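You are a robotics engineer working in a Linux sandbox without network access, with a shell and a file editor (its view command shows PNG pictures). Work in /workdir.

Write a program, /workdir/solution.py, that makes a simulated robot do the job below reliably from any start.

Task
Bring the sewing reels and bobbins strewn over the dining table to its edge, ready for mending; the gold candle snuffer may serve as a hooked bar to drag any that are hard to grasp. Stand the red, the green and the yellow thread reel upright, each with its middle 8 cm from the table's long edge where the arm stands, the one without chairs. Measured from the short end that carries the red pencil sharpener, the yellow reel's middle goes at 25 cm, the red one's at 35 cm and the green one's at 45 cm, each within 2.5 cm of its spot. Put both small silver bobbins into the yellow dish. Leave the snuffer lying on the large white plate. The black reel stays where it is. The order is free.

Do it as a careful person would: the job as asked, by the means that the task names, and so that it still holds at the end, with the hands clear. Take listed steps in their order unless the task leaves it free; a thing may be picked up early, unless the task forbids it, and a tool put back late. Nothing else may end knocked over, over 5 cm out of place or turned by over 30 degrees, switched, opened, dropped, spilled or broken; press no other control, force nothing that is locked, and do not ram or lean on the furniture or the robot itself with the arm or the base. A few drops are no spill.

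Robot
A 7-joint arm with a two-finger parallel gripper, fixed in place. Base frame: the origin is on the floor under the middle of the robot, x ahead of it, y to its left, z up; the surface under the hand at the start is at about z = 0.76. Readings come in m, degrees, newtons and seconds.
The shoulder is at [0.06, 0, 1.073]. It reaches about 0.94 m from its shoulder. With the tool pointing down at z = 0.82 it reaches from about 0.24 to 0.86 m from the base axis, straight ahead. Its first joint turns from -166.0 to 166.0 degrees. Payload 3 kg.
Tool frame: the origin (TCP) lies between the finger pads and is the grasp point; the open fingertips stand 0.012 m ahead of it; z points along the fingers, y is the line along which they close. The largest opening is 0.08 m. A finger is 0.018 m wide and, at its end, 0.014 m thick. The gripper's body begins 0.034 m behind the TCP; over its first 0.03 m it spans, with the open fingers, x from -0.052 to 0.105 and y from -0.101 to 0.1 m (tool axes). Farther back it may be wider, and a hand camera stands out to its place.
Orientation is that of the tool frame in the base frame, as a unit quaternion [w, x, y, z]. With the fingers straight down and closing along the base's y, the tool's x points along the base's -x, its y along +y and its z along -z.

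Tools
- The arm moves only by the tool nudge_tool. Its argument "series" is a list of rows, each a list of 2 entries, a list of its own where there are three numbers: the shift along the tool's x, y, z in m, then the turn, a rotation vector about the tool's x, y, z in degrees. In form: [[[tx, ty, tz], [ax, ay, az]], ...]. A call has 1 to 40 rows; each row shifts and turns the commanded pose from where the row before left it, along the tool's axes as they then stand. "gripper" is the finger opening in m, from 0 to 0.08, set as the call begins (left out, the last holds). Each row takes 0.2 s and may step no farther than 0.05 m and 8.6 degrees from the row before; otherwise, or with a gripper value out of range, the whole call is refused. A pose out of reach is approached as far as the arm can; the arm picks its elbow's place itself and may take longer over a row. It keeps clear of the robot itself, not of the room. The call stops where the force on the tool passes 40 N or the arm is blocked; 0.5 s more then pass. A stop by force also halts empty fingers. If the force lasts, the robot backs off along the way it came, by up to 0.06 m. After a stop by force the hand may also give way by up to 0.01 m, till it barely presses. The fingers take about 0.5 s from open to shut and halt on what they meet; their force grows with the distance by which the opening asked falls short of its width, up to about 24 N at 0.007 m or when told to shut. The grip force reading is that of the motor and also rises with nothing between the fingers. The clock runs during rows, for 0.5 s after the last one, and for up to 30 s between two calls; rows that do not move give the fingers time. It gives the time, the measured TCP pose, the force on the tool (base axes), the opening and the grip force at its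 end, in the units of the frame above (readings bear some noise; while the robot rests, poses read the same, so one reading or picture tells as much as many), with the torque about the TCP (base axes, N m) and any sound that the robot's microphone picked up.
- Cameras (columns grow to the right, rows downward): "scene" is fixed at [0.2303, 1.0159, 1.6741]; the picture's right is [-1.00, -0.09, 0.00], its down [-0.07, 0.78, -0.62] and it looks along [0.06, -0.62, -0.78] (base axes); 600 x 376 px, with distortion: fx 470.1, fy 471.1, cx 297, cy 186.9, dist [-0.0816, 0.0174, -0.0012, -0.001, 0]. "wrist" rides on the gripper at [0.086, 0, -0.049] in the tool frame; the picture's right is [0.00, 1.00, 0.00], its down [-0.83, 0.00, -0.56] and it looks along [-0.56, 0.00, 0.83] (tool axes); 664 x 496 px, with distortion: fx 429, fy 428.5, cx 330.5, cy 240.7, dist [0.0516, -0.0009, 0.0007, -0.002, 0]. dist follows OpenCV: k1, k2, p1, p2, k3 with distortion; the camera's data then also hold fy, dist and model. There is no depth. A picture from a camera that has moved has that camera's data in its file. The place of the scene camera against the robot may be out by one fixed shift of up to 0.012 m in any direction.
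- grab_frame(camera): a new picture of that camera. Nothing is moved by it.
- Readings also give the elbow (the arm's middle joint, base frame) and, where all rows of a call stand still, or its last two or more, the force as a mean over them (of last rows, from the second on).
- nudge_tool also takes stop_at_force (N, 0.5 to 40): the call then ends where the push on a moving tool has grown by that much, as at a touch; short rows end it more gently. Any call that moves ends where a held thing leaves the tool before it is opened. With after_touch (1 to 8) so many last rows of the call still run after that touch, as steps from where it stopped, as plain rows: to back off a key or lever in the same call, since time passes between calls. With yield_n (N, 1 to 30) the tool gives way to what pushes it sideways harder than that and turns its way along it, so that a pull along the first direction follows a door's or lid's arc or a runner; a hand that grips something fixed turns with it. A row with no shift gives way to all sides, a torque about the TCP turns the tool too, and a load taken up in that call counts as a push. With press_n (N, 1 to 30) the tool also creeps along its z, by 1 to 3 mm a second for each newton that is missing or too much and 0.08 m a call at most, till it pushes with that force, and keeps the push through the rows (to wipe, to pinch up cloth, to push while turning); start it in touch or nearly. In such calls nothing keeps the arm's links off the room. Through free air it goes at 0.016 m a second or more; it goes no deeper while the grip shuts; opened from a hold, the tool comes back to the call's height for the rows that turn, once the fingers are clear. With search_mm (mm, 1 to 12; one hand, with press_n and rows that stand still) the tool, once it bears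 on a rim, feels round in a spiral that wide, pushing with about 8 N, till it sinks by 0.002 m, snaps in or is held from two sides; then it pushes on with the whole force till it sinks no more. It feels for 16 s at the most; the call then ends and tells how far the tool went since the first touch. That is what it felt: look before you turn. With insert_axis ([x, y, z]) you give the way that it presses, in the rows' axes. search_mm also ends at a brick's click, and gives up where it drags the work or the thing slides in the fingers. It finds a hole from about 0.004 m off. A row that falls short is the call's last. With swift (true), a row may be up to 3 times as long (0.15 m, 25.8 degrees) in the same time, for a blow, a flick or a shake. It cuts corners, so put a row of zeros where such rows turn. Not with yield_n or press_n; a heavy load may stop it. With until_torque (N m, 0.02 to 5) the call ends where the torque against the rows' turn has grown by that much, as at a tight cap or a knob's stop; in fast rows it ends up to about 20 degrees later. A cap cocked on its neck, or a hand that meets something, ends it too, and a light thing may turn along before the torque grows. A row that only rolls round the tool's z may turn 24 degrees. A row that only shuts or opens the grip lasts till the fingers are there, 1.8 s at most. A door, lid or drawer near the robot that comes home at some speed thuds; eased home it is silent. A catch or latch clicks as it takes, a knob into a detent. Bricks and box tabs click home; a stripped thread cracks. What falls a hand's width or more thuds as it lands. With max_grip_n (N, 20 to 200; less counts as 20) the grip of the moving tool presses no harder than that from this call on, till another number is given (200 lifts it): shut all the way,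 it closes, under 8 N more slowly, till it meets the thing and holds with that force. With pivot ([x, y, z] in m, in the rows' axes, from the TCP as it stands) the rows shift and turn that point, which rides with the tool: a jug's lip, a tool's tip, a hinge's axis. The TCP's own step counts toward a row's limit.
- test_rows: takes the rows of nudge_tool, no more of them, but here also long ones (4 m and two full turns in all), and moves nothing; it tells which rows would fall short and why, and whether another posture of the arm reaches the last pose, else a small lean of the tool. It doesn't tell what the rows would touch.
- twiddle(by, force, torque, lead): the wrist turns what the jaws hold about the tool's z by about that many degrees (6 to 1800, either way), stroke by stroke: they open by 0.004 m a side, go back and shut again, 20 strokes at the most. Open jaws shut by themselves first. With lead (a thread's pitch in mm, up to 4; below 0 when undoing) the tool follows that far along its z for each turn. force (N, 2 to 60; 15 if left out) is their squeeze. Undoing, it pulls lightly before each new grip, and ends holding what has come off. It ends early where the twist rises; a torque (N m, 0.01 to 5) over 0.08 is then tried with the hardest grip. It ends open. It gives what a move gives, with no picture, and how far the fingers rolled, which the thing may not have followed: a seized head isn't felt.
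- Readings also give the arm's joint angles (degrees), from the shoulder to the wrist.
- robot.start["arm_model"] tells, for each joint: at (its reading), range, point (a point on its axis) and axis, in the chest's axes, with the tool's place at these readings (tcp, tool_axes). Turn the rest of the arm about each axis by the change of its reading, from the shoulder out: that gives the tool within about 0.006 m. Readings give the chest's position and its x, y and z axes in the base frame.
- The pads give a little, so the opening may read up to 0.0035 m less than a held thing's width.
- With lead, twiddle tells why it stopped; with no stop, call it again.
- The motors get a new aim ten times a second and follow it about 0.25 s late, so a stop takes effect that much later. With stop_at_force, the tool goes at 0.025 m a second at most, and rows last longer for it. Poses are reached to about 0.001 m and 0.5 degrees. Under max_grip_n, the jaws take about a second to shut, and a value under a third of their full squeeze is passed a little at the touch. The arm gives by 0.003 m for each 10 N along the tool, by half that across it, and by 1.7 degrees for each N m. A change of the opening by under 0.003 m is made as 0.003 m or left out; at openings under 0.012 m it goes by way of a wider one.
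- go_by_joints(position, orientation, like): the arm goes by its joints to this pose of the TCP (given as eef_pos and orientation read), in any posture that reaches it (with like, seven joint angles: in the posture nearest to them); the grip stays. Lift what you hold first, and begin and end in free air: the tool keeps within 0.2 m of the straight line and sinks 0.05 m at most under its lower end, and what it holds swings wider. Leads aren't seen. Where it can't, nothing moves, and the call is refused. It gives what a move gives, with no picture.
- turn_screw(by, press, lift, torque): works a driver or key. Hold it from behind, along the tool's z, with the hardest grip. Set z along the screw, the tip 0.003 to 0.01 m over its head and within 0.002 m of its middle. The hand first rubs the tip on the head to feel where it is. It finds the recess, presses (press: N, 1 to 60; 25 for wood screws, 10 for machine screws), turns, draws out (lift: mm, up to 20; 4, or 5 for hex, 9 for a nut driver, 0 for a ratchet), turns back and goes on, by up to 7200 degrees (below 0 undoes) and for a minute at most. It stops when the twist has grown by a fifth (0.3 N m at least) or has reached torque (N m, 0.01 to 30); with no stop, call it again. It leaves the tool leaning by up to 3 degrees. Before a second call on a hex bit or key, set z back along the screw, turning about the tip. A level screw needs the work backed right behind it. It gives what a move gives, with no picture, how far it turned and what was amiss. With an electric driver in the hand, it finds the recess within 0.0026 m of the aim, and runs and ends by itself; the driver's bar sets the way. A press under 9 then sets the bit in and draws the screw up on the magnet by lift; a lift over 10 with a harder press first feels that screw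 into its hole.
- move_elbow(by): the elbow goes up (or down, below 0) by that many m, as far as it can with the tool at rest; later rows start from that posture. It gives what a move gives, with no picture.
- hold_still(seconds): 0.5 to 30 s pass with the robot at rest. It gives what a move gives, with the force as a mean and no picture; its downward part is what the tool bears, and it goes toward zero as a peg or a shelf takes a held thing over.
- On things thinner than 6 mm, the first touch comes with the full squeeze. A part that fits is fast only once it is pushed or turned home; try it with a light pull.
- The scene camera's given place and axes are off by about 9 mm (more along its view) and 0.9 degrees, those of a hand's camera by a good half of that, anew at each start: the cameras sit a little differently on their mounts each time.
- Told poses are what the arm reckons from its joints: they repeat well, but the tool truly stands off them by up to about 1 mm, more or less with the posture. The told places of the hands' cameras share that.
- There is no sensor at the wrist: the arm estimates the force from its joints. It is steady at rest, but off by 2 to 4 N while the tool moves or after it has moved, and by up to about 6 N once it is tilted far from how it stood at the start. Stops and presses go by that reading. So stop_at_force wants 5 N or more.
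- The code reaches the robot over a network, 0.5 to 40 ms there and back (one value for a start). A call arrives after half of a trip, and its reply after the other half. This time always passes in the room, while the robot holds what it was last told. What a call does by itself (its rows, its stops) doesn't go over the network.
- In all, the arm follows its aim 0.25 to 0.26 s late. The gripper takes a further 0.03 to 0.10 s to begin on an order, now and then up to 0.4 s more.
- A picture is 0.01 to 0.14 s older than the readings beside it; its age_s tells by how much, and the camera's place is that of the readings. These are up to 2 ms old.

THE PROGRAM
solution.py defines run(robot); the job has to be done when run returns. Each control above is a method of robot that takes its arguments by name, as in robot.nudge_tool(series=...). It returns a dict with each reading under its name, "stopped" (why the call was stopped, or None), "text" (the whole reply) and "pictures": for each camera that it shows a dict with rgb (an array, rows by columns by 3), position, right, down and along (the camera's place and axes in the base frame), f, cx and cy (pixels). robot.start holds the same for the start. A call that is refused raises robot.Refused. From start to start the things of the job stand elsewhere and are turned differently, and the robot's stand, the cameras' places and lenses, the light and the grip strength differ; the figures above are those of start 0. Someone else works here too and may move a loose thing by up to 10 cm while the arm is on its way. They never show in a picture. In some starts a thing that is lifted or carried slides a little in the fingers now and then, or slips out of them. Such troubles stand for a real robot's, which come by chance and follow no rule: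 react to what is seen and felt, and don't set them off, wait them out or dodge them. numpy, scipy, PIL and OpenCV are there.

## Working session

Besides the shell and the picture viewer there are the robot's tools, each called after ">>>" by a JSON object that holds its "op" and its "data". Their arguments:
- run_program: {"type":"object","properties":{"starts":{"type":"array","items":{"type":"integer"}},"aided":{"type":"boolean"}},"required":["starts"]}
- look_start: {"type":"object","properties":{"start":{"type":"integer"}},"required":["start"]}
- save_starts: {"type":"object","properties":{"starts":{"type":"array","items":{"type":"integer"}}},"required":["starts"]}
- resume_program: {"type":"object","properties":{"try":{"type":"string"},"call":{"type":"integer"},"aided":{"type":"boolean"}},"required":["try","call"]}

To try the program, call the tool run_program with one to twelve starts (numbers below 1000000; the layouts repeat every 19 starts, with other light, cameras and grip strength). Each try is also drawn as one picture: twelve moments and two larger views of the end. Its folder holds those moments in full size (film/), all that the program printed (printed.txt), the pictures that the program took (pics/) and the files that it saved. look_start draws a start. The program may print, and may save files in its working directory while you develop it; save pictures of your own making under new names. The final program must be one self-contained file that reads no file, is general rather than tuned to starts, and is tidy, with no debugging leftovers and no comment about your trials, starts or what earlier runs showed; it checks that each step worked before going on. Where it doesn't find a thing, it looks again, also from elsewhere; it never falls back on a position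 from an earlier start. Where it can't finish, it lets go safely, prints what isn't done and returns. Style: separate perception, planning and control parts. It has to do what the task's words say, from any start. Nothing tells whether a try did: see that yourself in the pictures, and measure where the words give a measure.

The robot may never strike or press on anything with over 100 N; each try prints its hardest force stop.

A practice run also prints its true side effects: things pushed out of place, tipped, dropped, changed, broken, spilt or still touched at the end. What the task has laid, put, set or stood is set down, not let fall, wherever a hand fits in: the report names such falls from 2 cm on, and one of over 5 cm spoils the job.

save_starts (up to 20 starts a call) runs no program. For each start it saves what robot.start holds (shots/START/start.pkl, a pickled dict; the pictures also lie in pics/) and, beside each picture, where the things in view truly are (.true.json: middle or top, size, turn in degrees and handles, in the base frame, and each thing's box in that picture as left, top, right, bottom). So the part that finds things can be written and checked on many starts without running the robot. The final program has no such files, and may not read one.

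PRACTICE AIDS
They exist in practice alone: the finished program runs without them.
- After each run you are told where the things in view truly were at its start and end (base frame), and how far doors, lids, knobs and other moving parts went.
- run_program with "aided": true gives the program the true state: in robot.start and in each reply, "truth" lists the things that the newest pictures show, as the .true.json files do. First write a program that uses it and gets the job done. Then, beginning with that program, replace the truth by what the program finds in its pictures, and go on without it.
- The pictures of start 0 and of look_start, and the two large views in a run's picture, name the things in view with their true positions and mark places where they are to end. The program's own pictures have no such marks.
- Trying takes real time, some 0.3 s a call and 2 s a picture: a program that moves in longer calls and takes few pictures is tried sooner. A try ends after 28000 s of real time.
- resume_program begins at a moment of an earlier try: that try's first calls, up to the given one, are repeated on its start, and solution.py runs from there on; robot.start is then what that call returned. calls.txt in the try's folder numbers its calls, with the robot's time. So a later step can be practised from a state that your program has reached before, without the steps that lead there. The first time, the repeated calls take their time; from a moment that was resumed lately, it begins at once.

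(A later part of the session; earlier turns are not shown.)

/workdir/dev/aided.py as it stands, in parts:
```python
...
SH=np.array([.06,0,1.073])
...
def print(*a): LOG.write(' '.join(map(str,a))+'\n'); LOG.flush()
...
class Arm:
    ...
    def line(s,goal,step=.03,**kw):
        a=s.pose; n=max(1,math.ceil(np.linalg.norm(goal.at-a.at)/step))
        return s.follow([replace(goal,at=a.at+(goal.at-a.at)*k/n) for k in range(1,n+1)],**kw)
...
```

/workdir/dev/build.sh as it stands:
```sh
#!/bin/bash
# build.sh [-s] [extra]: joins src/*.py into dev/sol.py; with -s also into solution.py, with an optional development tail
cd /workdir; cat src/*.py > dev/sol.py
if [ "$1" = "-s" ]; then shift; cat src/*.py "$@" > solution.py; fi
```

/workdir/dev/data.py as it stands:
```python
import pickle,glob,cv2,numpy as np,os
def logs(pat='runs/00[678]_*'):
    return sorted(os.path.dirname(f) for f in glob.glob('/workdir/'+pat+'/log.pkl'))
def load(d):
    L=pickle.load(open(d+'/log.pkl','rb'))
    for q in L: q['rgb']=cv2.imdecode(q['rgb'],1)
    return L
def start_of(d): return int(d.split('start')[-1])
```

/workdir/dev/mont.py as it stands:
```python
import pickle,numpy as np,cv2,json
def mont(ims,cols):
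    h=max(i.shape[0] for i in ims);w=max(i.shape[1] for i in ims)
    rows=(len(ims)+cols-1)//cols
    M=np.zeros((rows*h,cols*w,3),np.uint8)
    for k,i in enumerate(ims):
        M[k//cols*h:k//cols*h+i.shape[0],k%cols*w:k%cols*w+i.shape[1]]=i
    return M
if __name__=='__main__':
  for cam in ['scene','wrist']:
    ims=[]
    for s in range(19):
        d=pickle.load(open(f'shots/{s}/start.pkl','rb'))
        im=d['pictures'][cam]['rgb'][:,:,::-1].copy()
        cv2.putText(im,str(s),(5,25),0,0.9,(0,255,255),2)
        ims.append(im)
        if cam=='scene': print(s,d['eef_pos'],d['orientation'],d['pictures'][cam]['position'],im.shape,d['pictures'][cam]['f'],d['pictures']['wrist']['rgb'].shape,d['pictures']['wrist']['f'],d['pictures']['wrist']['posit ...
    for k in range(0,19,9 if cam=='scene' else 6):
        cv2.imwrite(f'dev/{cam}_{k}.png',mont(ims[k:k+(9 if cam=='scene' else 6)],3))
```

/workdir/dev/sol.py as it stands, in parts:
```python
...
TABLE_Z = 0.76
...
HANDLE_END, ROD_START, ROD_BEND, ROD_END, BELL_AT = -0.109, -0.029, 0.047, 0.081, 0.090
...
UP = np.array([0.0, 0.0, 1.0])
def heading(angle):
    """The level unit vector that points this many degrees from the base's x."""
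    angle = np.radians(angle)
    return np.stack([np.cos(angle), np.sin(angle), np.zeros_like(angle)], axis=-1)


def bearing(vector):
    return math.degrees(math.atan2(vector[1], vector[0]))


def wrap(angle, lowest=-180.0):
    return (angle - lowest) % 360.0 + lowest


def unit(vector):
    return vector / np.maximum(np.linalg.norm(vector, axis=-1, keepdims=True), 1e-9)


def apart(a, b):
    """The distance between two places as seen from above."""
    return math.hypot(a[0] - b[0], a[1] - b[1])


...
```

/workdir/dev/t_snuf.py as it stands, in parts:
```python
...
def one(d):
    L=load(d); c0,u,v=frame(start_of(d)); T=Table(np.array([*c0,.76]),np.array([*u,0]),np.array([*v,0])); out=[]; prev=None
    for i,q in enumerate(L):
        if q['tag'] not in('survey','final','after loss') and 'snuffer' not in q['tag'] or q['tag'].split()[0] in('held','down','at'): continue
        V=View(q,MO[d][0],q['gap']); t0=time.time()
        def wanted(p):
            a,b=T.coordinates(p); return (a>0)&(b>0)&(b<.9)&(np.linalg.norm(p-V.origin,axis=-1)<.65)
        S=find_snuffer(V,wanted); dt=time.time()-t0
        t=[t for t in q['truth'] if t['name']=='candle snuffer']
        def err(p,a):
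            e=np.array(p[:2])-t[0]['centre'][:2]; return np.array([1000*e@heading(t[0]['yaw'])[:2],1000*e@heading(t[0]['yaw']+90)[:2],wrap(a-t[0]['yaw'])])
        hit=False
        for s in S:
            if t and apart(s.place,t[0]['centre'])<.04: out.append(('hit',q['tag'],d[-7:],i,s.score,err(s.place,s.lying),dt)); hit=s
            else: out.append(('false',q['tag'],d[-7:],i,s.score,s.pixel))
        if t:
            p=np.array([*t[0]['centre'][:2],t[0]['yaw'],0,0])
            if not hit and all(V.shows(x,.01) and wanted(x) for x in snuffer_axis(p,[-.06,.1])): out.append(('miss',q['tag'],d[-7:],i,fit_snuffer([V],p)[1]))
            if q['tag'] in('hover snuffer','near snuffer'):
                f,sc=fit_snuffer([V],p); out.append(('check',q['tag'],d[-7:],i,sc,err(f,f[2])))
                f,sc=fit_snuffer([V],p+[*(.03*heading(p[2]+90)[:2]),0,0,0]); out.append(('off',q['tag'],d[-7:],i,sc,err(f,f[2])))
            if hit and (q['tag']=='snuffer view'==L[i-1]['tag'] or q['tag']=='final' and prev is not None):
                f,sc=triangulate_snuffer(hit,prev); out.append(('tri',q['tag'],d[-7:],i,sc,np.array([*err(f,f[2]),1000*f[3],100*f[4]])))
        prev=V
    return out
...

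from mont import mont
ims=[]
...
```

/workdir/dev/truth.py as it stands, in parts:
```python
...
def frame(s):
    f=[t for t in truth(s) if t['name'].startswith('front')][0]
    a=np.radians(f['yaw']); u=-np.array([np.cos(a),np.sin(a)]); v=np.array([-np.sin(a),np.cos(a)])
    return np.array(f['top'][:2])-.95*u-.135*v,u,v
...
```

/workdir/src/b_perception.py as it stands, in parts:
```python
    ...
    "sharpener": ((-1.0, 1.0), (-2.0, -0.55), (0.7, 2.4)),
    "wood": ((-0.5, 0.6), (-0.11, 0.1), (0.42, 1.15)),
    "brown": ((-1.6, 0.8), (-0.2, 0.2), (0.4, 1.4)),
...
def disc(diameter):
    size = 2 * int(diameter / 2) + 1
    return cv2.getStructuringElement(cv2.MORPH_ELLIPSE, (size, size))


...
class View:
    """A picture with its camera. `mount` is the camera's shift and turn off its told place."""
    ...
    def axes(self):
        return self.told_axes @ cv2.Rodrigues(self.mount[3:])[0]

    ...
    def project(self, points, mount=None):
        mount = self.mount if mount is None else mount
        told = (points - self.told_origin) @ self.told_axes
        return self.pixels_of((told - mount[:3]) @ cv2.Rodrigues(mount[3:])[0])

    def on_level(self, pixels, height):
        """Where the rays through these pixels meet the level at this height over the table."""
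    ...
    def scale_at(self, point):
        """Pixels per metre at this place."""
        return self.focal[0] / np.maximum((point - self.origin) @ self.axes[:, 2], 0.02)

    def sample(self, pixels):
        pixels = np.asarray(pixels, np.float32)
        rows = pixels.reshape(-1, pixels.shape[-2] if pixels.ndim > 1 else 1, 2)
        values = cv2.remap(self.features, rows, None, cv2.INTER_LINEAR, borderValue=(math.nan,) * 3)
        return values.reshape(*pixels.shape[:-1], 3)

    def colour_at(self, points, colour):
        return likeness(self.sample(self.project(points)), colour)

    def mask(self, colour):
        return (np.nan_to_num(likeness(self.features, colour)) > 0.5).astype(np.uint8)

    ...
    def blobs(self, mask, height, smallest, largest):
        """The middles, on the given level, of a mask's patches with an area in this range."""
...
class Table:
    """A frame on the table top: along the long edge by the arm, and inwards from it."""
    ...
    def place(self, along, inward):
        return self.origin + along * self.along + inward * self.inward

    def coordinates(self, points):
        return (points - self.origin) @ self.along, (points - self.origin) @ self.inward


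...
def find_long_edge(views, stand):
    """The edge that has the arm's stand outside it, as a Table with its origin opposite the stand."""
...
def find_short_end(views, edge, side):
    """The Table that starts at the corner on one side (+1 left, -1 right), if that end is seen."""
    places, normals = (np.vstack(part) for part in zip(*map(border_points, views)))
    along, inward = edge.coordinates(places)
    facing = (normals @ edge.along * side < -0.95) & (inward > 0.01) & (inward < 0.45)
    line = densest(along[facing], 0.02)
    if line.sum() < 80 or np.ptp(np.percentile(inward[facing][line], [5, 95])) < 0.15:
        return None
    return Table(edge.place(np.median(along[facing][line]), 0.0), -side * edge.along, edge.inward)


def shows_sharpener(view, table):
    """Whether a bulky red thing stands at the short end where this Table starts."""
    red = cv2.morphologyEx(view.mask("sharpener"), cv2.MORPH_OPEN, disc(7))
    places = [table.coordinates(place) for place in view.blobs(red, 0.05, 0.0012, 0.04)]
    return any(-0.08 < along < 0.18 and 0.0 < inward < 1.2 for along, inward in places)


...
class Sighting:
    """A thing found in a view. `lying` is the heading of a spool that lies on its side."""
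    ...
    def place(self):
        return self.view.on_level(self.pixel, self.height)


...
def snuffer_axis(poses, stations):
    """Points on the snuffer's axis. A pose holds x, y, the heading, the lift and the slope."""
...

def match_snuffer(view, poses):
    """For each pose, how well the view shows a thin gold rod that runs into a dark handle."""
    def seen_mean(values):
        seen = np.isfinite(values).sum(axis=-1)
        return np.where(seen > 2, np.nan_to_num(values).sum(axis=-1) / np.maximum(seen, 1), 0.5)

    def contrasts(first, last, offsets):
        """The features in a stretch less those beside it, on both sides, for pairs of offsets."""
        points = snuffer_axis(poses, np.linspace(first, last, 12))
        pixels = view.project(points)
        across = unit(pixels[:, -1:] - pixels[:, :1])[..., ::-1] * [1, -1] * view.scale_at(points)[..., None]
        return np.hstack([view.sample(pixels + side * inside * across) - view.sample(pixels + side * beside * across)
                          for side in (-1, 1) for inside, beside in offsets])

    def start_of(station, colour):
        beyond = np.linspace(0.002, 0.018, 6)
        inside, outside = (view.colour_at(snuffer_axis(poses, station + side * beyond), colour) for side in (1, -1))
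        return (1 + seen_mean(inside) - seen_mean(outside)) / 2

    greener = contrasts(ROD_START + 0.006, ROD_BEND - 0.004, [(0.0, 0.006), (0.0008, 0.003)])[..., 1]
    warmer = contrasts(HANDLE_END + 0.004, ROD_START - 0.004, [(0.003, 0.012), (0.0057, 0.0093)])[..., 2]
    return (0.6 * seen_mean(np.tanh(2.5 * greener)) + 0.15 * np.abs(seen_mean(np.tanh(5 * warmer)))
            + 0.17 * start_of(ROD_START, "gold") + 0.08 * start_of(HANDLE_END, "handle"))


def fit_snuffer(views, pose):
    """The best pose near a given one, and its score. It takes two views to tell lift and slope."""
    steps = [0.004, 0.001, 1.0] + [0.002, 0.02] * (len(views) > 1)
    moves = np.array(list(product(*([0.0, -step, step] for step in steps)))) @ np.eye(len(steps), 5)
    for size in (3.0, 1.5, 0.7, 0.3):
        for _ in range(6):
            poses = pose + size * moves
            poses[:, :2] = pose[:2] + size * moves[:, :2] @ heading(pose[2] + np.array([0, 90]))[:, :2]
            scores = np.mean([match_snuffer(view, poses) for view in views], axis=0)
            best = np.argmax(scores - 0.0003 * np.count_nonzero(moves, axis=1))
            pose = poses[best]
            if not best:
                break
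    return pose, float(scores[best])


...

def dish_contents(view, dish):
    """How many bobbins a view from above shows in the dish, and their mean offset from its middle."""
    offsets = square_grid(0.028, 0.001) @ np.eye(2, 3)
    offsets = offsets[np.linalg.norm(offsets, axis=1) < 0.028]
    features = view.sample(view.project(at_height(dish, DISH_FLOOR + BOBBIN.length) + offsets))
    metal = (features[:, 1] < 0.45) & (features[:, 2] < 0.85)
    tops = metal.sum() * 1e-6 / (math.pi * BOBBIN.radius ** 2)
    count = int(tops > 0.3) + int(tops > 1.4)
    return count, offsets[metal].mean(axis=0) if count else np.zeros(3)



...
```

```bash
cd /workdir && python3 - <<'E'
import sys; sys.path.insert(0,'dev')
from data import *
np.set_printoptions(suppress=True,precision=3)
for d,n in [('runs/007_start0','candle snuffer'),('runs/008_start1','reel of thread'),('runs/008_start11','bobbin')]:
    L=pickle.load(open(d+'/log.pkl','rb')); print(d); last=None
    for i,q in enumerate(L):
        c=sorted(tuple(t['centre']) for t in q['truth'] if t['name']==n)
        seen=globals().setdefault('S'+d[-2:],set()); new=[x for x in c if x not in seen and x[2]<.785]; seen|=set(c)
        if new: print('  ',i,q['tag'],round(q['t'],1),q['tcp'],new)
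E
grep -h -A3 MOVED runs/008_start1/dbg.txt runs/008_start11/dbg.txt | cut -c1-150 | head -30; sed -n 1,12p runs/008_start17/calls.txt | cut -c1-200; grep -B3 -A6 LOST runs/008_start17/dbg.txt | cut -c1-250
```

```text
runs/007_start0
   0 first 2.4 [0.279 0.206 1.08 ] [(0.56, 0.588, 0.774)]
runs/008_start1
   0 first 3.0 [0.176 0.276 1.08 ] [(0.247, 0.472, 0.78), (0.51, 0.451, 0.78), (0.619, 0.281, 0.78)]
   4 survey 12.6 [0.509 0.175 1.074] [(0.797, 0.06, 0.78)]
   23 near reel 74.0 [0.619 0.281 0.831] [(0.673, 0.264, 0.78)]
   24 hover reel 76.2 [0.673 0.264 0.9  ] [(0.7, 0.256, 0.78)]
   30 down reel 88.4 [0.55  0.193 0.788] [(0.549, 0.193, 0.78)]
   37 down reel 107.7 [0.622 0.124 0.788] [(0.622, 0.124, 0.78)]
   44 down reel 126.9 [0.478 0.263 0.787] [(0.478, 0.264, 0.78)]
runs/008_start11
   0 first 1.8 [ 0.359 -0.02   1.079] [(0.412, 0.455, 0.766), (0.682, -0.042, 0.766)]
   11 near bobbin 33.6 [0.41  0.452 0.818] [(0.392, 0.441, 0.766)]
   12 hover bobbin 35.6 [0.39  0.438 0.9  ] [(0.369, 0.425, 0.766)]
   18 placed bobbin 49.7 [0.4   0.335 0.9  ] [(0.404, 0.339, 0.77)]
   24 placed bobbin 71.4 [0.389 0.324 0.9  ] [(0.386, 0.321, 0.77), (0.403, 0.338, 0.77)]
  MOVED reel of thread [0.619, 0.281, 0.78] [0.673, 0.264, 0.78] 0
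   go 1.0 [ 0.4 -0.1  0.1] [-1  0  1  0 -1  0  0] None
  MOVED reel of thread [0.673, 0.264, 0.78] [0.7, 0.256, 0.78] 0
   go 1.0 [ 0.3 -0.1  0.2] [0 0 0 0 0 0 0] None
   grip 0 0.0227 34.8
   in hand [0.7 0.7 7.7] 1 0.0227
--
  MOVED bobbin [0.412, 0.455, 0.766] [0.392, 0.441, 0.766] 0
   go 0.8 [ 0.  -0.2  0. ] [-3  0  3  0 -2  0  1] None
  MOVED bobbin [0.392, 0.441, 0.766] [0.369, 0.425, 0.766] 0
   go 1.0 [-0.2  0.3  0.5] [-4  0  4  0 -2  0  1] None
   grip 0 0.0187 29.4
   in hand [-4.7  0.4 10.9] 0 0.0187
1 2.5 s nudge_tool
2 2.6 s grab_frame
3 5.0 s go_by_joints
4 5.1 s grab_frame
5 7.3 s go_by_joints
6 7.3 s grab_frame
7 9.5 s go_by_joints
8 9.5 s grab_frame
9 11.8 s go_by_joints
10 11.9 s grab_frame
11 13.9 s go_by_joints
12 14.0 s grab_frame
   grip 0 0.0146 41.4
   ! 134.8 err [ 0.2  0.2 -2.1] stopped in row 5: the held thing left the tool; the commanded pose is now the measured one [2.0, 3.2, -2.6] 0.0 [37.2, 55.3, 2.0, 71.7, -0.7, 38.1, -4.5] []
   in hand [-38.4  -2.   82.6] 0 0.0
  LOST stopped in row 5: the held thing left the tool; the commanded pose is now the measured one
   grip 0.06 0.0597 0.1
   go 1.4 [ 0.2 -0.3 -0. ] [-2  0  2  1 -1 -1  1] None
  now [0.73, 0.54, 0.774] 43.0 0
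   go 1.6 [-0.1 -0.2  0.5] [-1  0  1  0 -1  0  0] None
   go 2.6 [-0.1 -0.4 -0.2] [0 0 0 0 0 0 0] None
SNUFFER [0.73, 0.54, 0.774] 43.0 0 (5.543453765634053, Pose(at=array([0.6991, 0.5112, 0.7759]), yaw=43.0, pitch=-15, roll=0), -0.04, 0.031)
```

```bash
cd /workdir && python3 - <<'E'
s=open('src/b_perception.py').read()
a=s.index("def match_snuffer("); b=s.index("def dish_contents(")
s=s[:a]+'''def match_snuffer(view, poses):
    """For each pose, how well the view shows a thin gold rod that runs into a dull handle."""
    def seen_mean(values):
        seen = np.isfinite(values).sum(axis=-1)
        return np.where(seen > values.shape[-1] / 4, np.nansum(values, axis=-1) / np.maximum(seen, 1), np.nan)

    def contrasts(first, last, offsets):
        """The features in a stretch less those beside it, on both sides, for pairs of offsets."""
        points = snuffer_axis(poses, np.linspace(first, last, 12))
        pixels = view.project(points)
        across = unit(pixels[:, -1:] - pixels[:, :1])[..., ::-1] * [1, -1] * view.scale_at(points)[..., None]
        return np.hstack([view.sample(pixels + side * inside * across) - view.sample(pixels + side * beside * across)
                          for side in (-1, 1) for inside, beside in offsets])

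    def start_of(station, colour):
        beyond = np.linspace(0.002, 0.018, 6)
        inside, outside = (view.colour_at(snuffer_axis(poses, station + side * beyond), colour) for side in (1, -1))
        return seen_mean(inside) - seen_mean(outside)

    greener = contrasts(ROD_START + 0.006, ROD_BEND - 0.004, [(0.0, 0.006), (0.0008, 0.003)])[..., 1]
    warmer = contrasts(HANDLE_END + 0.004, ROD_START - 0.004, [(0.003, 0.012), (0.0057, 0.0093)])[..., 2]
    cues = np.column_stack([seen_mean(np.tanh(2.5 * greener)), np.abs(seen_mean(np.tanh(5 * warmer))),
                            start_of(ROD_START, "gold"), start_of(HANDLE_END, "handle")])
    weights = np.array([0.65, 0.2, 0.1, 0.05])
    return np.nan_to_num(cues) @ weights / np.maximum(np.isfinite(cues) @ weights, 0.2)


def fit_snuffer(views, pose, raised=False):
    """The best pose near a given one, and its score. Only a raised one may change lift and slope."""
    steps = [0.004, 0.001, 1.0] + [0.002, 0.02] * raised
    moves = np.array(list(product(*([0.0, -step, step] for step in steps)))) @ np.eye(len(steps), 5)
    for size in (2.5, 1.2, 0.6, 0.3):
        for _ in range(4):
            poses = pose + size * moves
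            poses[:, :2] = pose[:2] + size * moves[:, :2] @ heading(pose[2] + np.array([0, 90]))[:, :2]
            scores = np.mean([match_snuffer(view, poses) for view in views], axis=0)
            best = np.argmax(scores - 0.001 * size * np.count_nonzero(moves, axis=1))
            pose = poses[best]
            if not best:
                break
    return pose, float(scores[best])


def find_snuffer(view, wanted):
    """The snuffer, traced from each patch that may be its bell."""
    gold, found = cv2.morphologyEx(view.mask("gold"), cv2.MORPH_CLOSE, disc(5)), []
    thickness = 0.007 * view.scale_at(view.on_level(view.principal, 0.0))
    angles, offsets = (grid.ravel() for grid in np.meshgrid(np.arange(0, 360.0, 2), np.arange(-6, 7) * 0.003))
    for bell in view.blobs(cv2.morphologyEx(gold, cv2.MORPH_OPEN, disc(thickness)), 0.014, 0.00015, 0.0011):
        if not wanted(bell):
            continue
        middles = bell - BELL_AT * heading(angles) + offsets[:, None] * heading(angles + 90)
        poses = np.column_stack([middles[:, :2], angles, np.zeros((len(angles), 2))])
        in_view = np.isfinite(view.sample(view.project(snuffer_axis(poses, [ROD_START - 0.02, 0.02])))).all(axis=(1, 2))
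        if in_view.any():
            pose, score = fit_snuffer([view], poses[in_view][np.argmax(match_snuffer(view, poses[in_view]))])
            middle = snuffer_axis(pose, [0.0])[0]
            if score > 0.5:
                found.append(Sighting("snuffer", view, view.project(middle), middle[2] - TABLE_Z, score, pose[2]))
    return found


def triangulate_snuffer(sighting, other_view):
    """The snuffer's pose from a sighting and a view from elsewhere, or None where these disagree."""
    views, flat = [sighting.view, other_view], np.array([*sighting.place[:2], sighting.lying, 0.0, 0.0])
    stations = np.array([ROD_START, ROD_BEND])
    points = snuffer_axis(flat, stations)
    rays = (sighting.view.origin - points) / (sighting.view.origin - points)[:, 2:]
    poses = []
    for lift, slope in product(np.arange(0.0, 0.045, 0.002), np.arange(-0.24, 0.25, 0.04)):
        start, bend = points + rays * (lift + slope * stations)[:, None]
        angle = bearing(bend - start)
        poses.append([*(start - ROD_START * heading(angle))[:2], angle, lift, slope])
    scores = sum(match_snuffer(view, poses) for view in views) - np.abs(poses) @ [0, 0, 0, 2.0, 0.3]
    raised, raised_score = fit_snuffer(views, np.array(poses[np.argmax(scores)]), raised=True)
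    flat, flat_score = fit_snuffer(views, flat)
    pose = raised if raised_score > flat_score + 0.12 else flat
    return pose if min(match_snuffer(view, [pose])[0] for view in views) > 0.45 else None


def shows_snuffer_at(view, pose, station):
    """Whether the view shows this station of the snuffer where the pose has it."""
    fitted, score = fit_snuffer([view], pose)
    shift = snuffer_axis(fitted, [station])[0] - snuffer_axis(pose, [station])[0]
    return score > 0.45 and abs(shift @ heading(pose[2] + 90)) < 0.004 and abs(shift @ heading(pose[2])) < 0.025


'''+s[b:]
open('src/b_perception.py','w').write(s)
s=open('dev/t_snuf.py').read()
s=s.replace("f,sc=triangulate_snuffer(hit,prev);","f=triangulate_snuffer(hit,prev); sc=min(match_snuffer(x,[f])[0] for x in(V,prev));")
s=s[:s.index("from mont import")]
open('dev/t_snuf.py','w').write(s)
E
dev/build.sh; python3 dev/t_snuf.py
```

```text
('check', 'hover snuffer') 19 score [0.72 0.87 0.96] err [[-27.6, -2.4, 7.6], [-0.3, 0.3, 1.7], [-1.5, 0.0, 0.6]]
('check', 'near snuffer') 19 score [0.62 0.86 0.97] err [[-11.2, -0.0, 18.4], [-2.5, 0.4, 1.9], [-1.2, 0.0, 5.3]]
('false', 'final') 1 [('start14', 53, 0.83)]
('false', 'hover snuffer') 2 [('start16', 45, 0.58), ('start35', 45, 0.5)]
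('false', 'near snuffer') 1 [('start17', 46, 0.58)]
('false', 'survey') 1 [('_start7', 8, 0.64)]
('hit', 'after loss') 1 score [0.71 0.71 0.71] err [[3.9, 3.9, 3.9], [0.5, 0.5, 0.5], [-0.1, -0.1, -0.1]]
('hit', 'final') 3 score [0.66 0.78 0.8 ] err [[-2.2, 10.5, 14.9], [-7.0, 5.0, 5.8], [-1.2, -0.6, 2.2]]
('hit', 'hover snuffer') 12 score [0.72 0.84 0.88] err [[-5.4, -0.3, 10.7], [-0.5, 0.3, 1.2], [-1.1, -0.3, 0.2]]
('hit', 'near snuffer') 7 score [0.56 0.8  0.91] err [[-26.5, 7.6, 26.1], [-12.1, -0.2, 0.6], [-0.9, 0.0, 5.4]]
('hit', 'placed snuffer') 18 score [0.51 0.73 0.81] err [[-17.7, 11.6, 25.4], [-13.1, -0.5, 12.9], [-1.2, 0.2, 1.7]]
('hit', 'snuffer view') 38 score [0.73 0.83 0.88] err [[-5.3, -1.0, 4.6], [-1.4, 0.2, 2.0], [-1.9, -0.0, 1.7]]
('hit', 'survey') 37 score [0.5  0.66 0.8 ] err [[-6.9, -0.6, 17.5], [-3.5, 0.1, 2.8], [-2.4, -0.1, 2.4]]
('miss', 'near snuffer') 1 [('start17', 46, 0.73)]
('off', 'hover snuffer') 19 score [0.03 0.08 0.21] err [[-25.2, -0.1, 25.2], [18.8, 27.5, 34.5], [-7.5, 0.9, 10.0]]
('off', 'near snuffer') 19 score [0.   0.1  0.49] err [[-32.2, 10.0, 28.3], [17.5, 30.0, 40.8], [-4.7, 0.0, 8.1]]
('tri', 'final') 3 score [0.63 0.74 0.8 ] err [[-0.3, 3.8, 5.9], [0.2, 0.7, 0.8], [-0.6, -0.1, 0.2], [16.0, 16.0, 18.0], [-6.6, -4.4, 1.2]]
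('tri', 'snuffer view') 19 score [0.72 0.82 0.86] err [[-2.7, -0.3, 4.1], [-0.7, 0.3, 1.5], [-0.6, -0.1, 0.9], [0.0, 0.0, 0.0], [0.0, 0.0, 0.0]]
[0.07 0.16]
```

```bash
cd /workdir && python3 - <<'E'
s=open('src/b_perception.py').read()
s=s.replace('''            middle = snuffer_axis(pose, [0.0])[0]
            if score > 0.5:''','''            middle, tip = snuffer_axis(pose, [0.0, BELL_AT])
            if score > 0.45 and apart(tip, bell) < 0.03:''')
open('src/b_perception.py','w').write(s)
E
dev/build.sh; cat > dev/t_table.py <<'E'
import sys,time; sys.path.insert(0,'/workdir/dev')
from data import *; from truth import frame; from sol import *
np.set_printoptions(suppress=True,precision=1,linewidth=200)
MO=pickle.load(open('/tmp/mount.pkl','rb')); SH=np.array([.06,0,1.073])
def err(T,s,corner=False):
    if T is None: return None
    c0,u,v=frame(s); c=np.array([*c0,.76]); a,b=T.coordinates(c+.35*np.array([*u,0]))
    return (round(1000*b,1),round(wrap(bearing(T.inward)-bearing(v)),1))+((round(1000*(a-.35),1),) if corner else ())
if 'a' in sys.argv[1]:
  for s in range(19):
    P=pickle.load(open(f'/workdir/shots/{s}/start.pkl','rb')); w=View(P['pictures']['wrist'],None,.08); sc=View(P['pictures']['scene'])
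    print(s,np.round(P['eef_pos'],2).tolist(),err(find_long_edge([w],SH),s),err(find_long_edge([sc],SH),s),err(find_long_edge([w,sc],SH),s))
if 'b' in sys.argv[1]:
  for d in logs():
    L=load(d); s=start_of(d); V=[View(q,MO[d][0],q['gap']) for q in L if q['tag'] in('first','survey')]; t0=time.time()
    E=find_long_edge(V,SH); T=find_short_end(V,E,-1); T2=find_short_end(V,E,1); dt=time.time()-t0
    print(s,err(find_long_edge(V[:1],SH),s),err(T,s,True),T2,[i for i,v in enumerate(V) if T and shows_sharpener(v,T)],round(dt,1))
E
python3 dev/t_table.py ab | sed 's/np.float64//g'
```

```text
0 [0.4, 0.32, 1.08] ((-0.4), -0.4) ((-1.9), -0.5) ((-0.7), -0.6)
1 [0.25, 0.44, 1.08] ((-1.6), 0.3) ((-13.6), -0.1) ((-2.4), -0.6)
2 [0.45, 0.18, 1.01] ((13.7), -0.7) ((-11.7), -0.9) ((8.2), 0.0)
3 [0.49, -0.1, 1.06] ((10.3), 0.7) ((-15.3), 1.4) ((8.3), -0.6)
4 [0.18, 0.36, 1.05] ((1.3), 0.4) ((-2.7), 0.4) ((-1.4), 0.6)
5 [0.43, 0.23, 1.05] ((1.0), 0.4) ((-3.6), 0.0) ((-0.5), -0.2)
6 [0.4, 0.09, 1.11] ((3.2), 0.2) ((-1.9), 0.8) ((2.1), 0.5)
7 [0.29, 0.42, 1.01] ((2.5), 0.2) ((4.5), 0.9) ((1.3), 0.9)
8 [0.38, 0.31, 1.04] ((-6.2), 0.1) ((-12.8), -0.1) ((-7.3), -0.3)
9 [0.5, 0.21, 1.11] ((-8.7), 0.8) ((33.3), 0.4) ((-6.5), 2.9)
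10 [0.53, -0.0, 1.02] None ((-4.4), 0.5) ((-4.4), 0.5)
11 [0.51, -0.03, 1.02] ((6.0), -0.3) ((23.8), -0.1) ((10.1), 0.7)
12 [0.11, 0.51, 1.1] ((-8.1), 0.5) ((-22.3), -0.4) ((-15.0), 1.3)
13 [0.38, 0.41, 1.05] ((-7.7), 0.1) ((0.9), 0.4) ((-2.2), 0.6)
14 [0.21, 0.48, 1.11] ((-10.9), 0.1) ((-1.7), -0.2) ((-9.5), 0.1)
15 [0.5, 0.19, 1.07] ((0.7), 0.1) ((2.8), 0.5) ((1.8), 0.5)
16 [0.4, 0.28, 1.09] ((-7.5), 0.1) ((8.5), 2.0) ((-2.1), 2.6)
17 [0.38, 0.41, 1.02] None ((-6.1), -0.1) ((-4.9), -0.2)
18 [0.44, 0.19, 1.04] ((-3.5), -0.2) ((11.1), -1.0) ((-3.1), -0.1)
16 ((-2.7), -0.1) ((-4.0), 0.3, (-2.8)) None [6] 0.9
5 ((4.8), 0.5) ((-10.1), 0.8, (-0.8)) Table(origin=array([0.1, 0.6, 0.8]), along=array([ 0.7, -0.7, -0. ]), inward=array([0.7, 0.7, 0. ])) [6] 0.8
0 ((12.1), -0.4) ((-0.7), 0.0, (-3.6)) None [6] 0.8
13 ((4.3), 0.3) ((-6.2), 0.6, (-1.8)) None [6] 0.8
35 ((-3.7), -0.1) ((-4.7), 0.3, (-0.6)) None [6] 0.8
9 ((-1.9), 0.3) ((-8.3), 0.5, (-2.5)) None [6] 0.8
1 ((5.9), 0.1) ((-6.0), 0.3, (-1.1)) Table(origin=array([0.1, 0.5, 0.8]), along=array([ 0.7, -0.7, -0. ]), inward=array([0.7, 0.7, 0. ])) [6] 0.8
10 ((-0.2), 0.1) ((-5.4), 0.4, (-1.4)) None [6] 0.8
11 ((14.2), -0.4) ((-2.2), 0.0, (-4.1)) Table(origin=array([0.1, 0.5, 0.8]), along=array([ 0.7, -0.7, -0. ]), inward=array([0.7, 0.7, 0. ])) [6] 0.8
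12 ((13.8), -0.5) ((-0.3), -0.1, (-2.6)) None [6] 0.8
14 ((6.3), -0.2) ((-2.0), 0.1, (-2.2)) None [6] 0.8
17 ((7.7), -0.2) ((-2.1), 0.1, (-3.3)) None [6] 0.8
2 ((8.4), -0.1) ((-2.9), 0.2, (-4.0)) Table(origin=array([0.4, 0.4, 0.8]), along=array([ 0.1, -1. , -0. ]), inward=array([1. , 0.1, 0. ])) [6] 0.8
3 ((13.6), 0.2) ((-7.5), 0.6, (-2.3)) None [6] 0.8
4 ((1.5), 0.2) ((-6.5), 0.5, (-4.3)) Table(origin=array([0.1, 0.5, 0.8]), along=array([ 0.7, -0.7, -0. ]), inward=array([0.7, 0.7, 0. ])) [6] 0.9
6 ((1.5), 0.3) ((-8.3), 0.6, (-3.3)) None [6] 0.8
7 ((4.8), 0.0) ((-6.5), 0.4, (-1.6)) None [6] 0.8
8 ((1.0), 0.3) ((-7.8), 0.6, (-0.4)) None [6] 0.8
```

```bash
cd /workdir && python3 - <<'E'
s=open('src/b_perception.py').read()
s=s.replace("if line.sum() < 80 or np.ptp(np.percentile(inward[facing][line], [5, 95])) < 0.15:","if len(np.unique(np.round(inward[facing][line], 2))) < 17:")
s+='''

class Relief:
    """The greatest height that things may have over each cell of the table, carved out by views."""
    CELL = 0.005
    LEVELS = np.array([0.0, 0.012, 0.024, 0.036, 0.05, 0.065, 0.08, 0.1, 0.125, 0.15, 0.18, 0.22])

    def __init__(self, table):
        self.table = table
        inward, along = np.mgrid[0:0.9:self.CELL, 0:1.6:self.CELL]
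        self.places = table.place(along[..., None], inward[..., None])
        self.free = np.zeros((len(self.LEVELS), *along.shape), bool)

    def carve(self, view, outlines):
        """Frees all that the view looks through, to bare table, to the floor or to known outlines."""
        bare = cv2.morphologyEx(view.mask("wood"), cv2.MORPH_OPEN, disc(7))
        for points in outlines:
            if ((points - view.origin) @ view.axes[:, 2]).min() > 0.03:
                cv2.fillConvexPoly(bare, cv2.convexHull(view.project(points).astype(np.int32)), 1)
        for free, level in zip(self.free, self.LEVELS):
            points = self.places + level * UP
            pixels = view.project(points).astype(np.float32)
            ahead = (points - view.origin) @ view.axes[:, 2]
            free |= (cv2.remap(bare, pixels, None, cv2.INTER_NEAREST) > 0) & (ahead > 0.02) & (ahead < 0.75)

    def heights(self):
        return np.where(self.free.any(axis=0), self.LEVELS[np.argmax(self.free, axis=0)], self.LEVELS[-1])
'''
open('src/b_perception.py','w').write(s)
E
dev/build.sh; cat > dev/t_relief.py <<'E'
import sys,time; sys.path.insert(0,'/workdir/dev')
from data import *; from truth import frame; from sol import *; from mont import mont
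MO=pickle.load(open('/tmp/mount.pkl','rb')); ims=[]
for d in logs()[int(sys.argv[1])::3]:
    L=load(d); c0,u,v=frame(start_of(d)); T=Table(np.array([*c0,.76]),np.array([*u,0]),np.array([*v,0])); R=Relief(T); t0=time.time()
    for q in L:
        if q['tag'] in('first','survey','snuffer view'): R.carve(View(q,MO[d][0],q['gap']),[])
    H=R.heights(); print(time.time()-t0)
    im=cv2.resize(cv2.applyColorMap((np.sqrt(H/.22)*255).astype(np.uint8),cv2.COLORMAP_TURBO),None,fx=2.5,fy=2.5,interpolation=0)
    seen={t['name']+str(t['centre']):t for q in L[:10] for t in q['truth'] if 'centre' in t}
    for t in seen.values():
        a,b=T.coordinates(np.array(t['centre'])); ang=wrap(t.get('yaw',0)-bearing(u))*-1
        cv2.polylines(im,[cv2.boxPoints(((a*500,b*500),(t['size'][0]*500,t['size'][1]*500),ang)).astype(np.int32)],True,(255,255,255))
    ims.append(im[:400,:700])
cv2.imwrite('dev/m.png',mont(ims,2))
print([(t['name'],t['size'][2]) for t in seen.values() if t['size'][2]>.041])
E
python3 dev/t_relief.py 0
```

```text
1.9549052715301514Traceback (most recent call last):
  File "/workdir/dev/t_relief.py", line 13, in <module>
    cv2.polylines(im,[cv2.boxPoints(((a*500,b*500),(t['size'][0]*500,t['size'][1]*500),ang)).astype(np.int32)],True,(255,255,255))
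                                                    ~^^^^^^^^
KeyError: 'size'
```

View /workdir/dev/m.png

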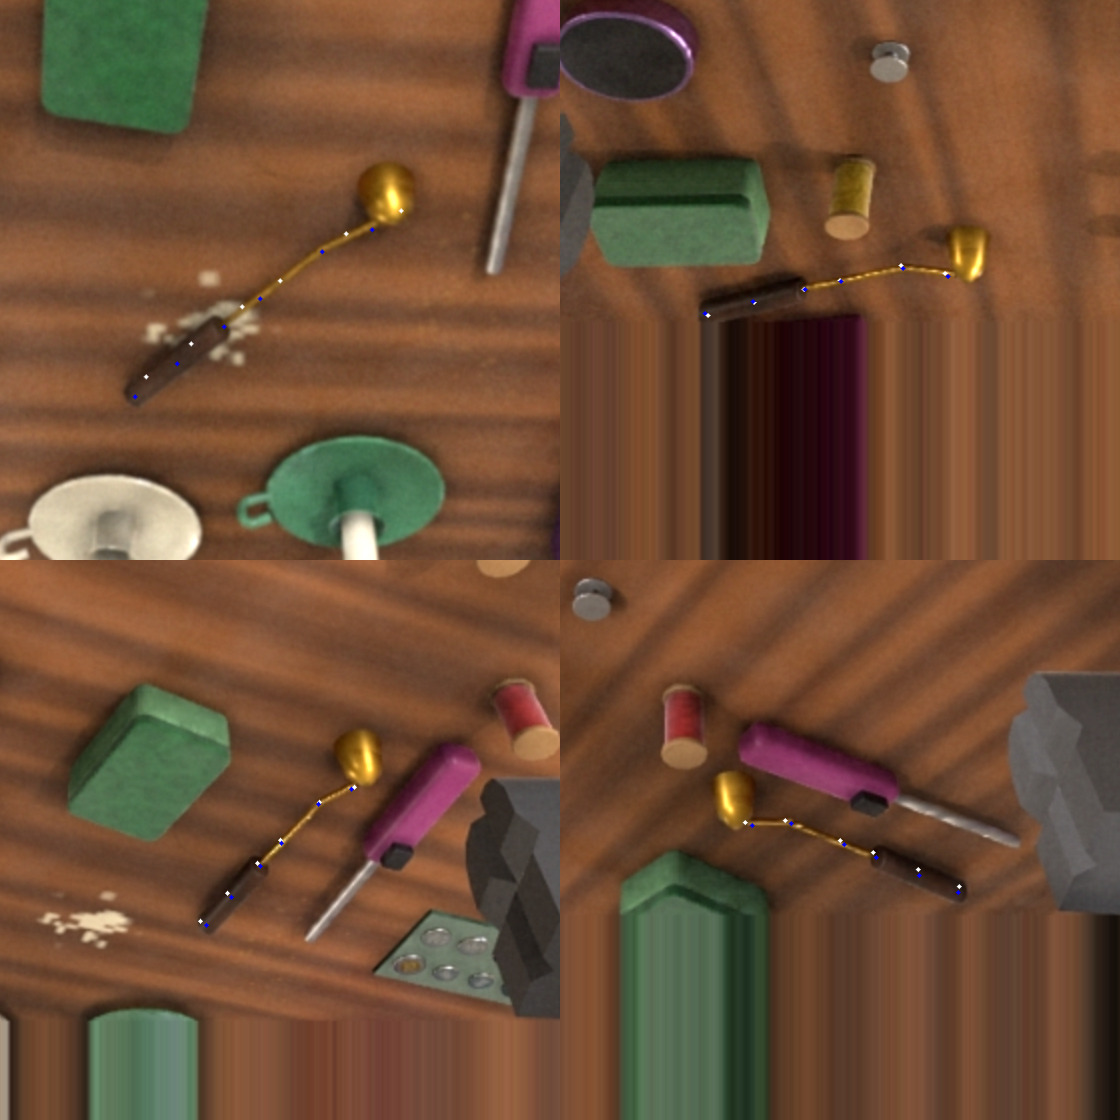

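```bash
cd /workdir && sed -i "s/if 'centre' in t}/if 'centre' in t and 'size' in t}/" dev/t_relief.py && python3 dev/t_relief.py 0
```

```text
1.321908950805664
0.9447283744812012
1.3867383003234863
1.441798210144043
0.9525735378265381
0.9330341815948486
[('school shoe', 0.083), ('new candle', 0.164)]
```

View /workdir/dev/m.png

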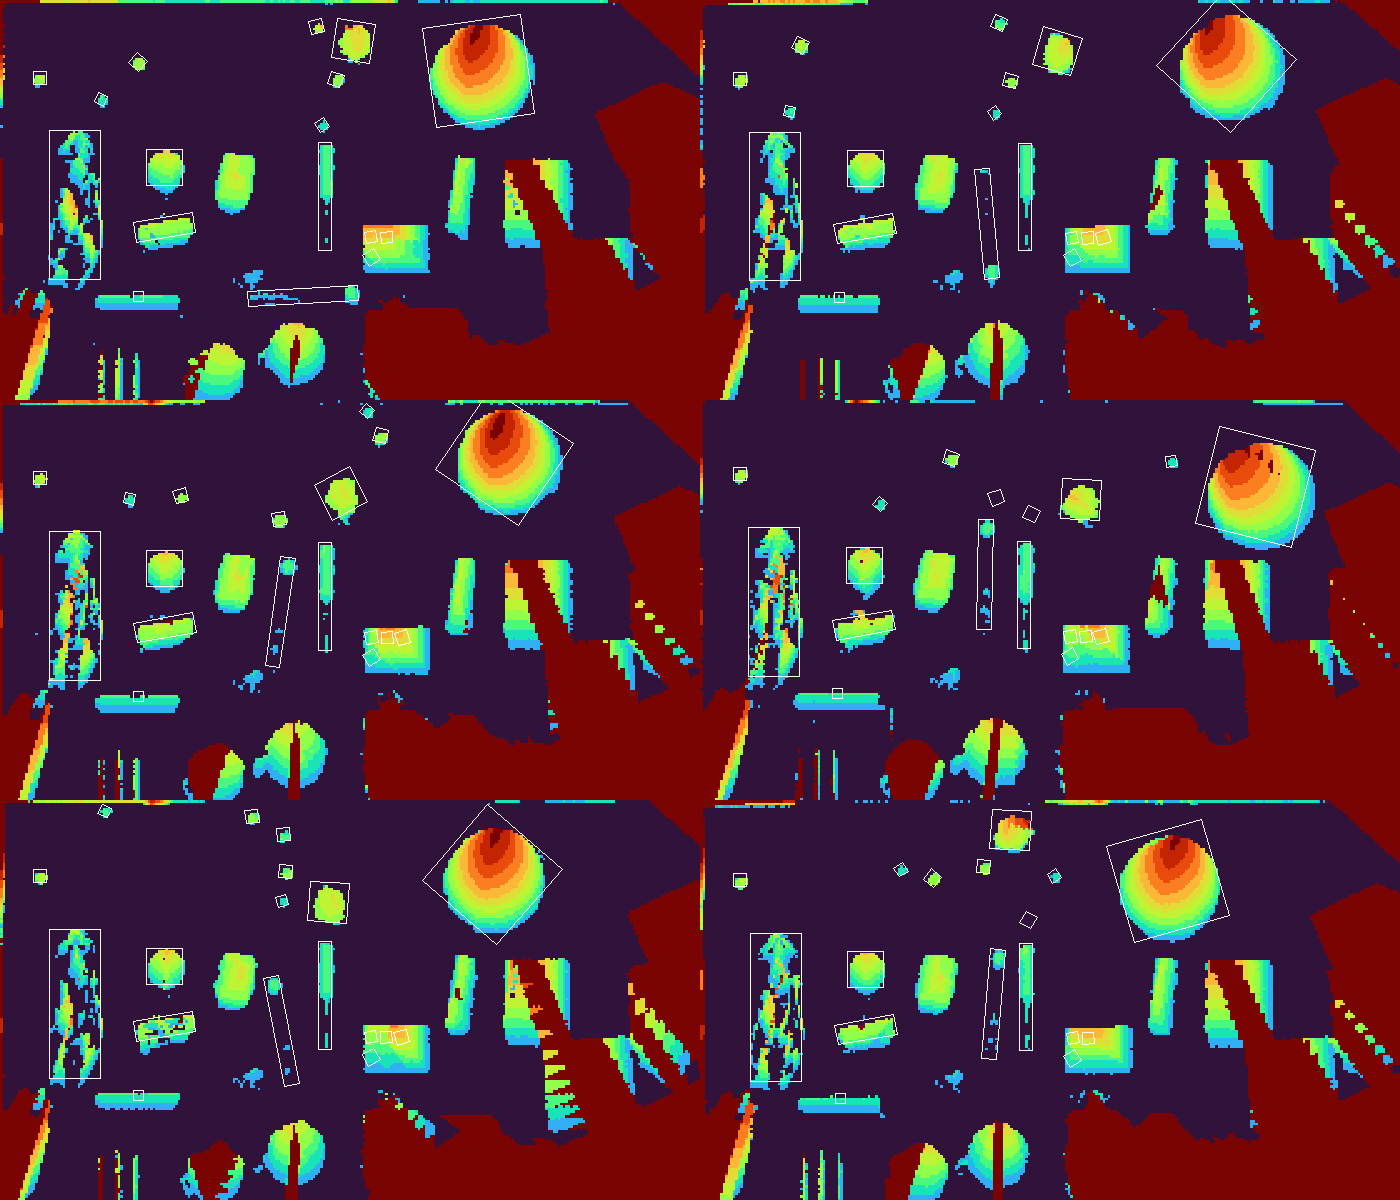

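```bash
cd /workdir && python3 - <<'E'
s=open('src/b_perception.py').read()
s=s.replace('"wood": ((-0.5, 0.6), (-0.11, 0.1), (0.42, 1.15))','"wood": ((-0.42, 0.45), (-0.12, 0.09), (0.56, 1.15))')
s=s.replace('cv2.morphologyEx(view.mask("wood"), cv2.MORPH_OPEN, disc(7))','cv2.morphologyEx(cv2.medianBlur(view.mask("wood"), 5), cv2.MORPH_OPEN, disc(15))')
s=s.replace('''        return np.where(self.free.any(axis=0), self.LEVELS[np.argmax(self.free, axis=0)], self.LEVELS[-1])
''','''        lowest = np.where(self.free.any(axis=0), self.LEVELS[np.argmax(self.free, axis=0)], self.LEVELS[-1])
        return cv2.morphologyEx(lowest, cv2.MORPH_CLOSE, disc(5))
''')
open('src/b_perception.py','w').write(s)
E
dev/build.sh; python3 dev/t_relief.py 1 | tail -1
```

```text
[('school shoe', 0.083), ('new candle', 0.164)]
```

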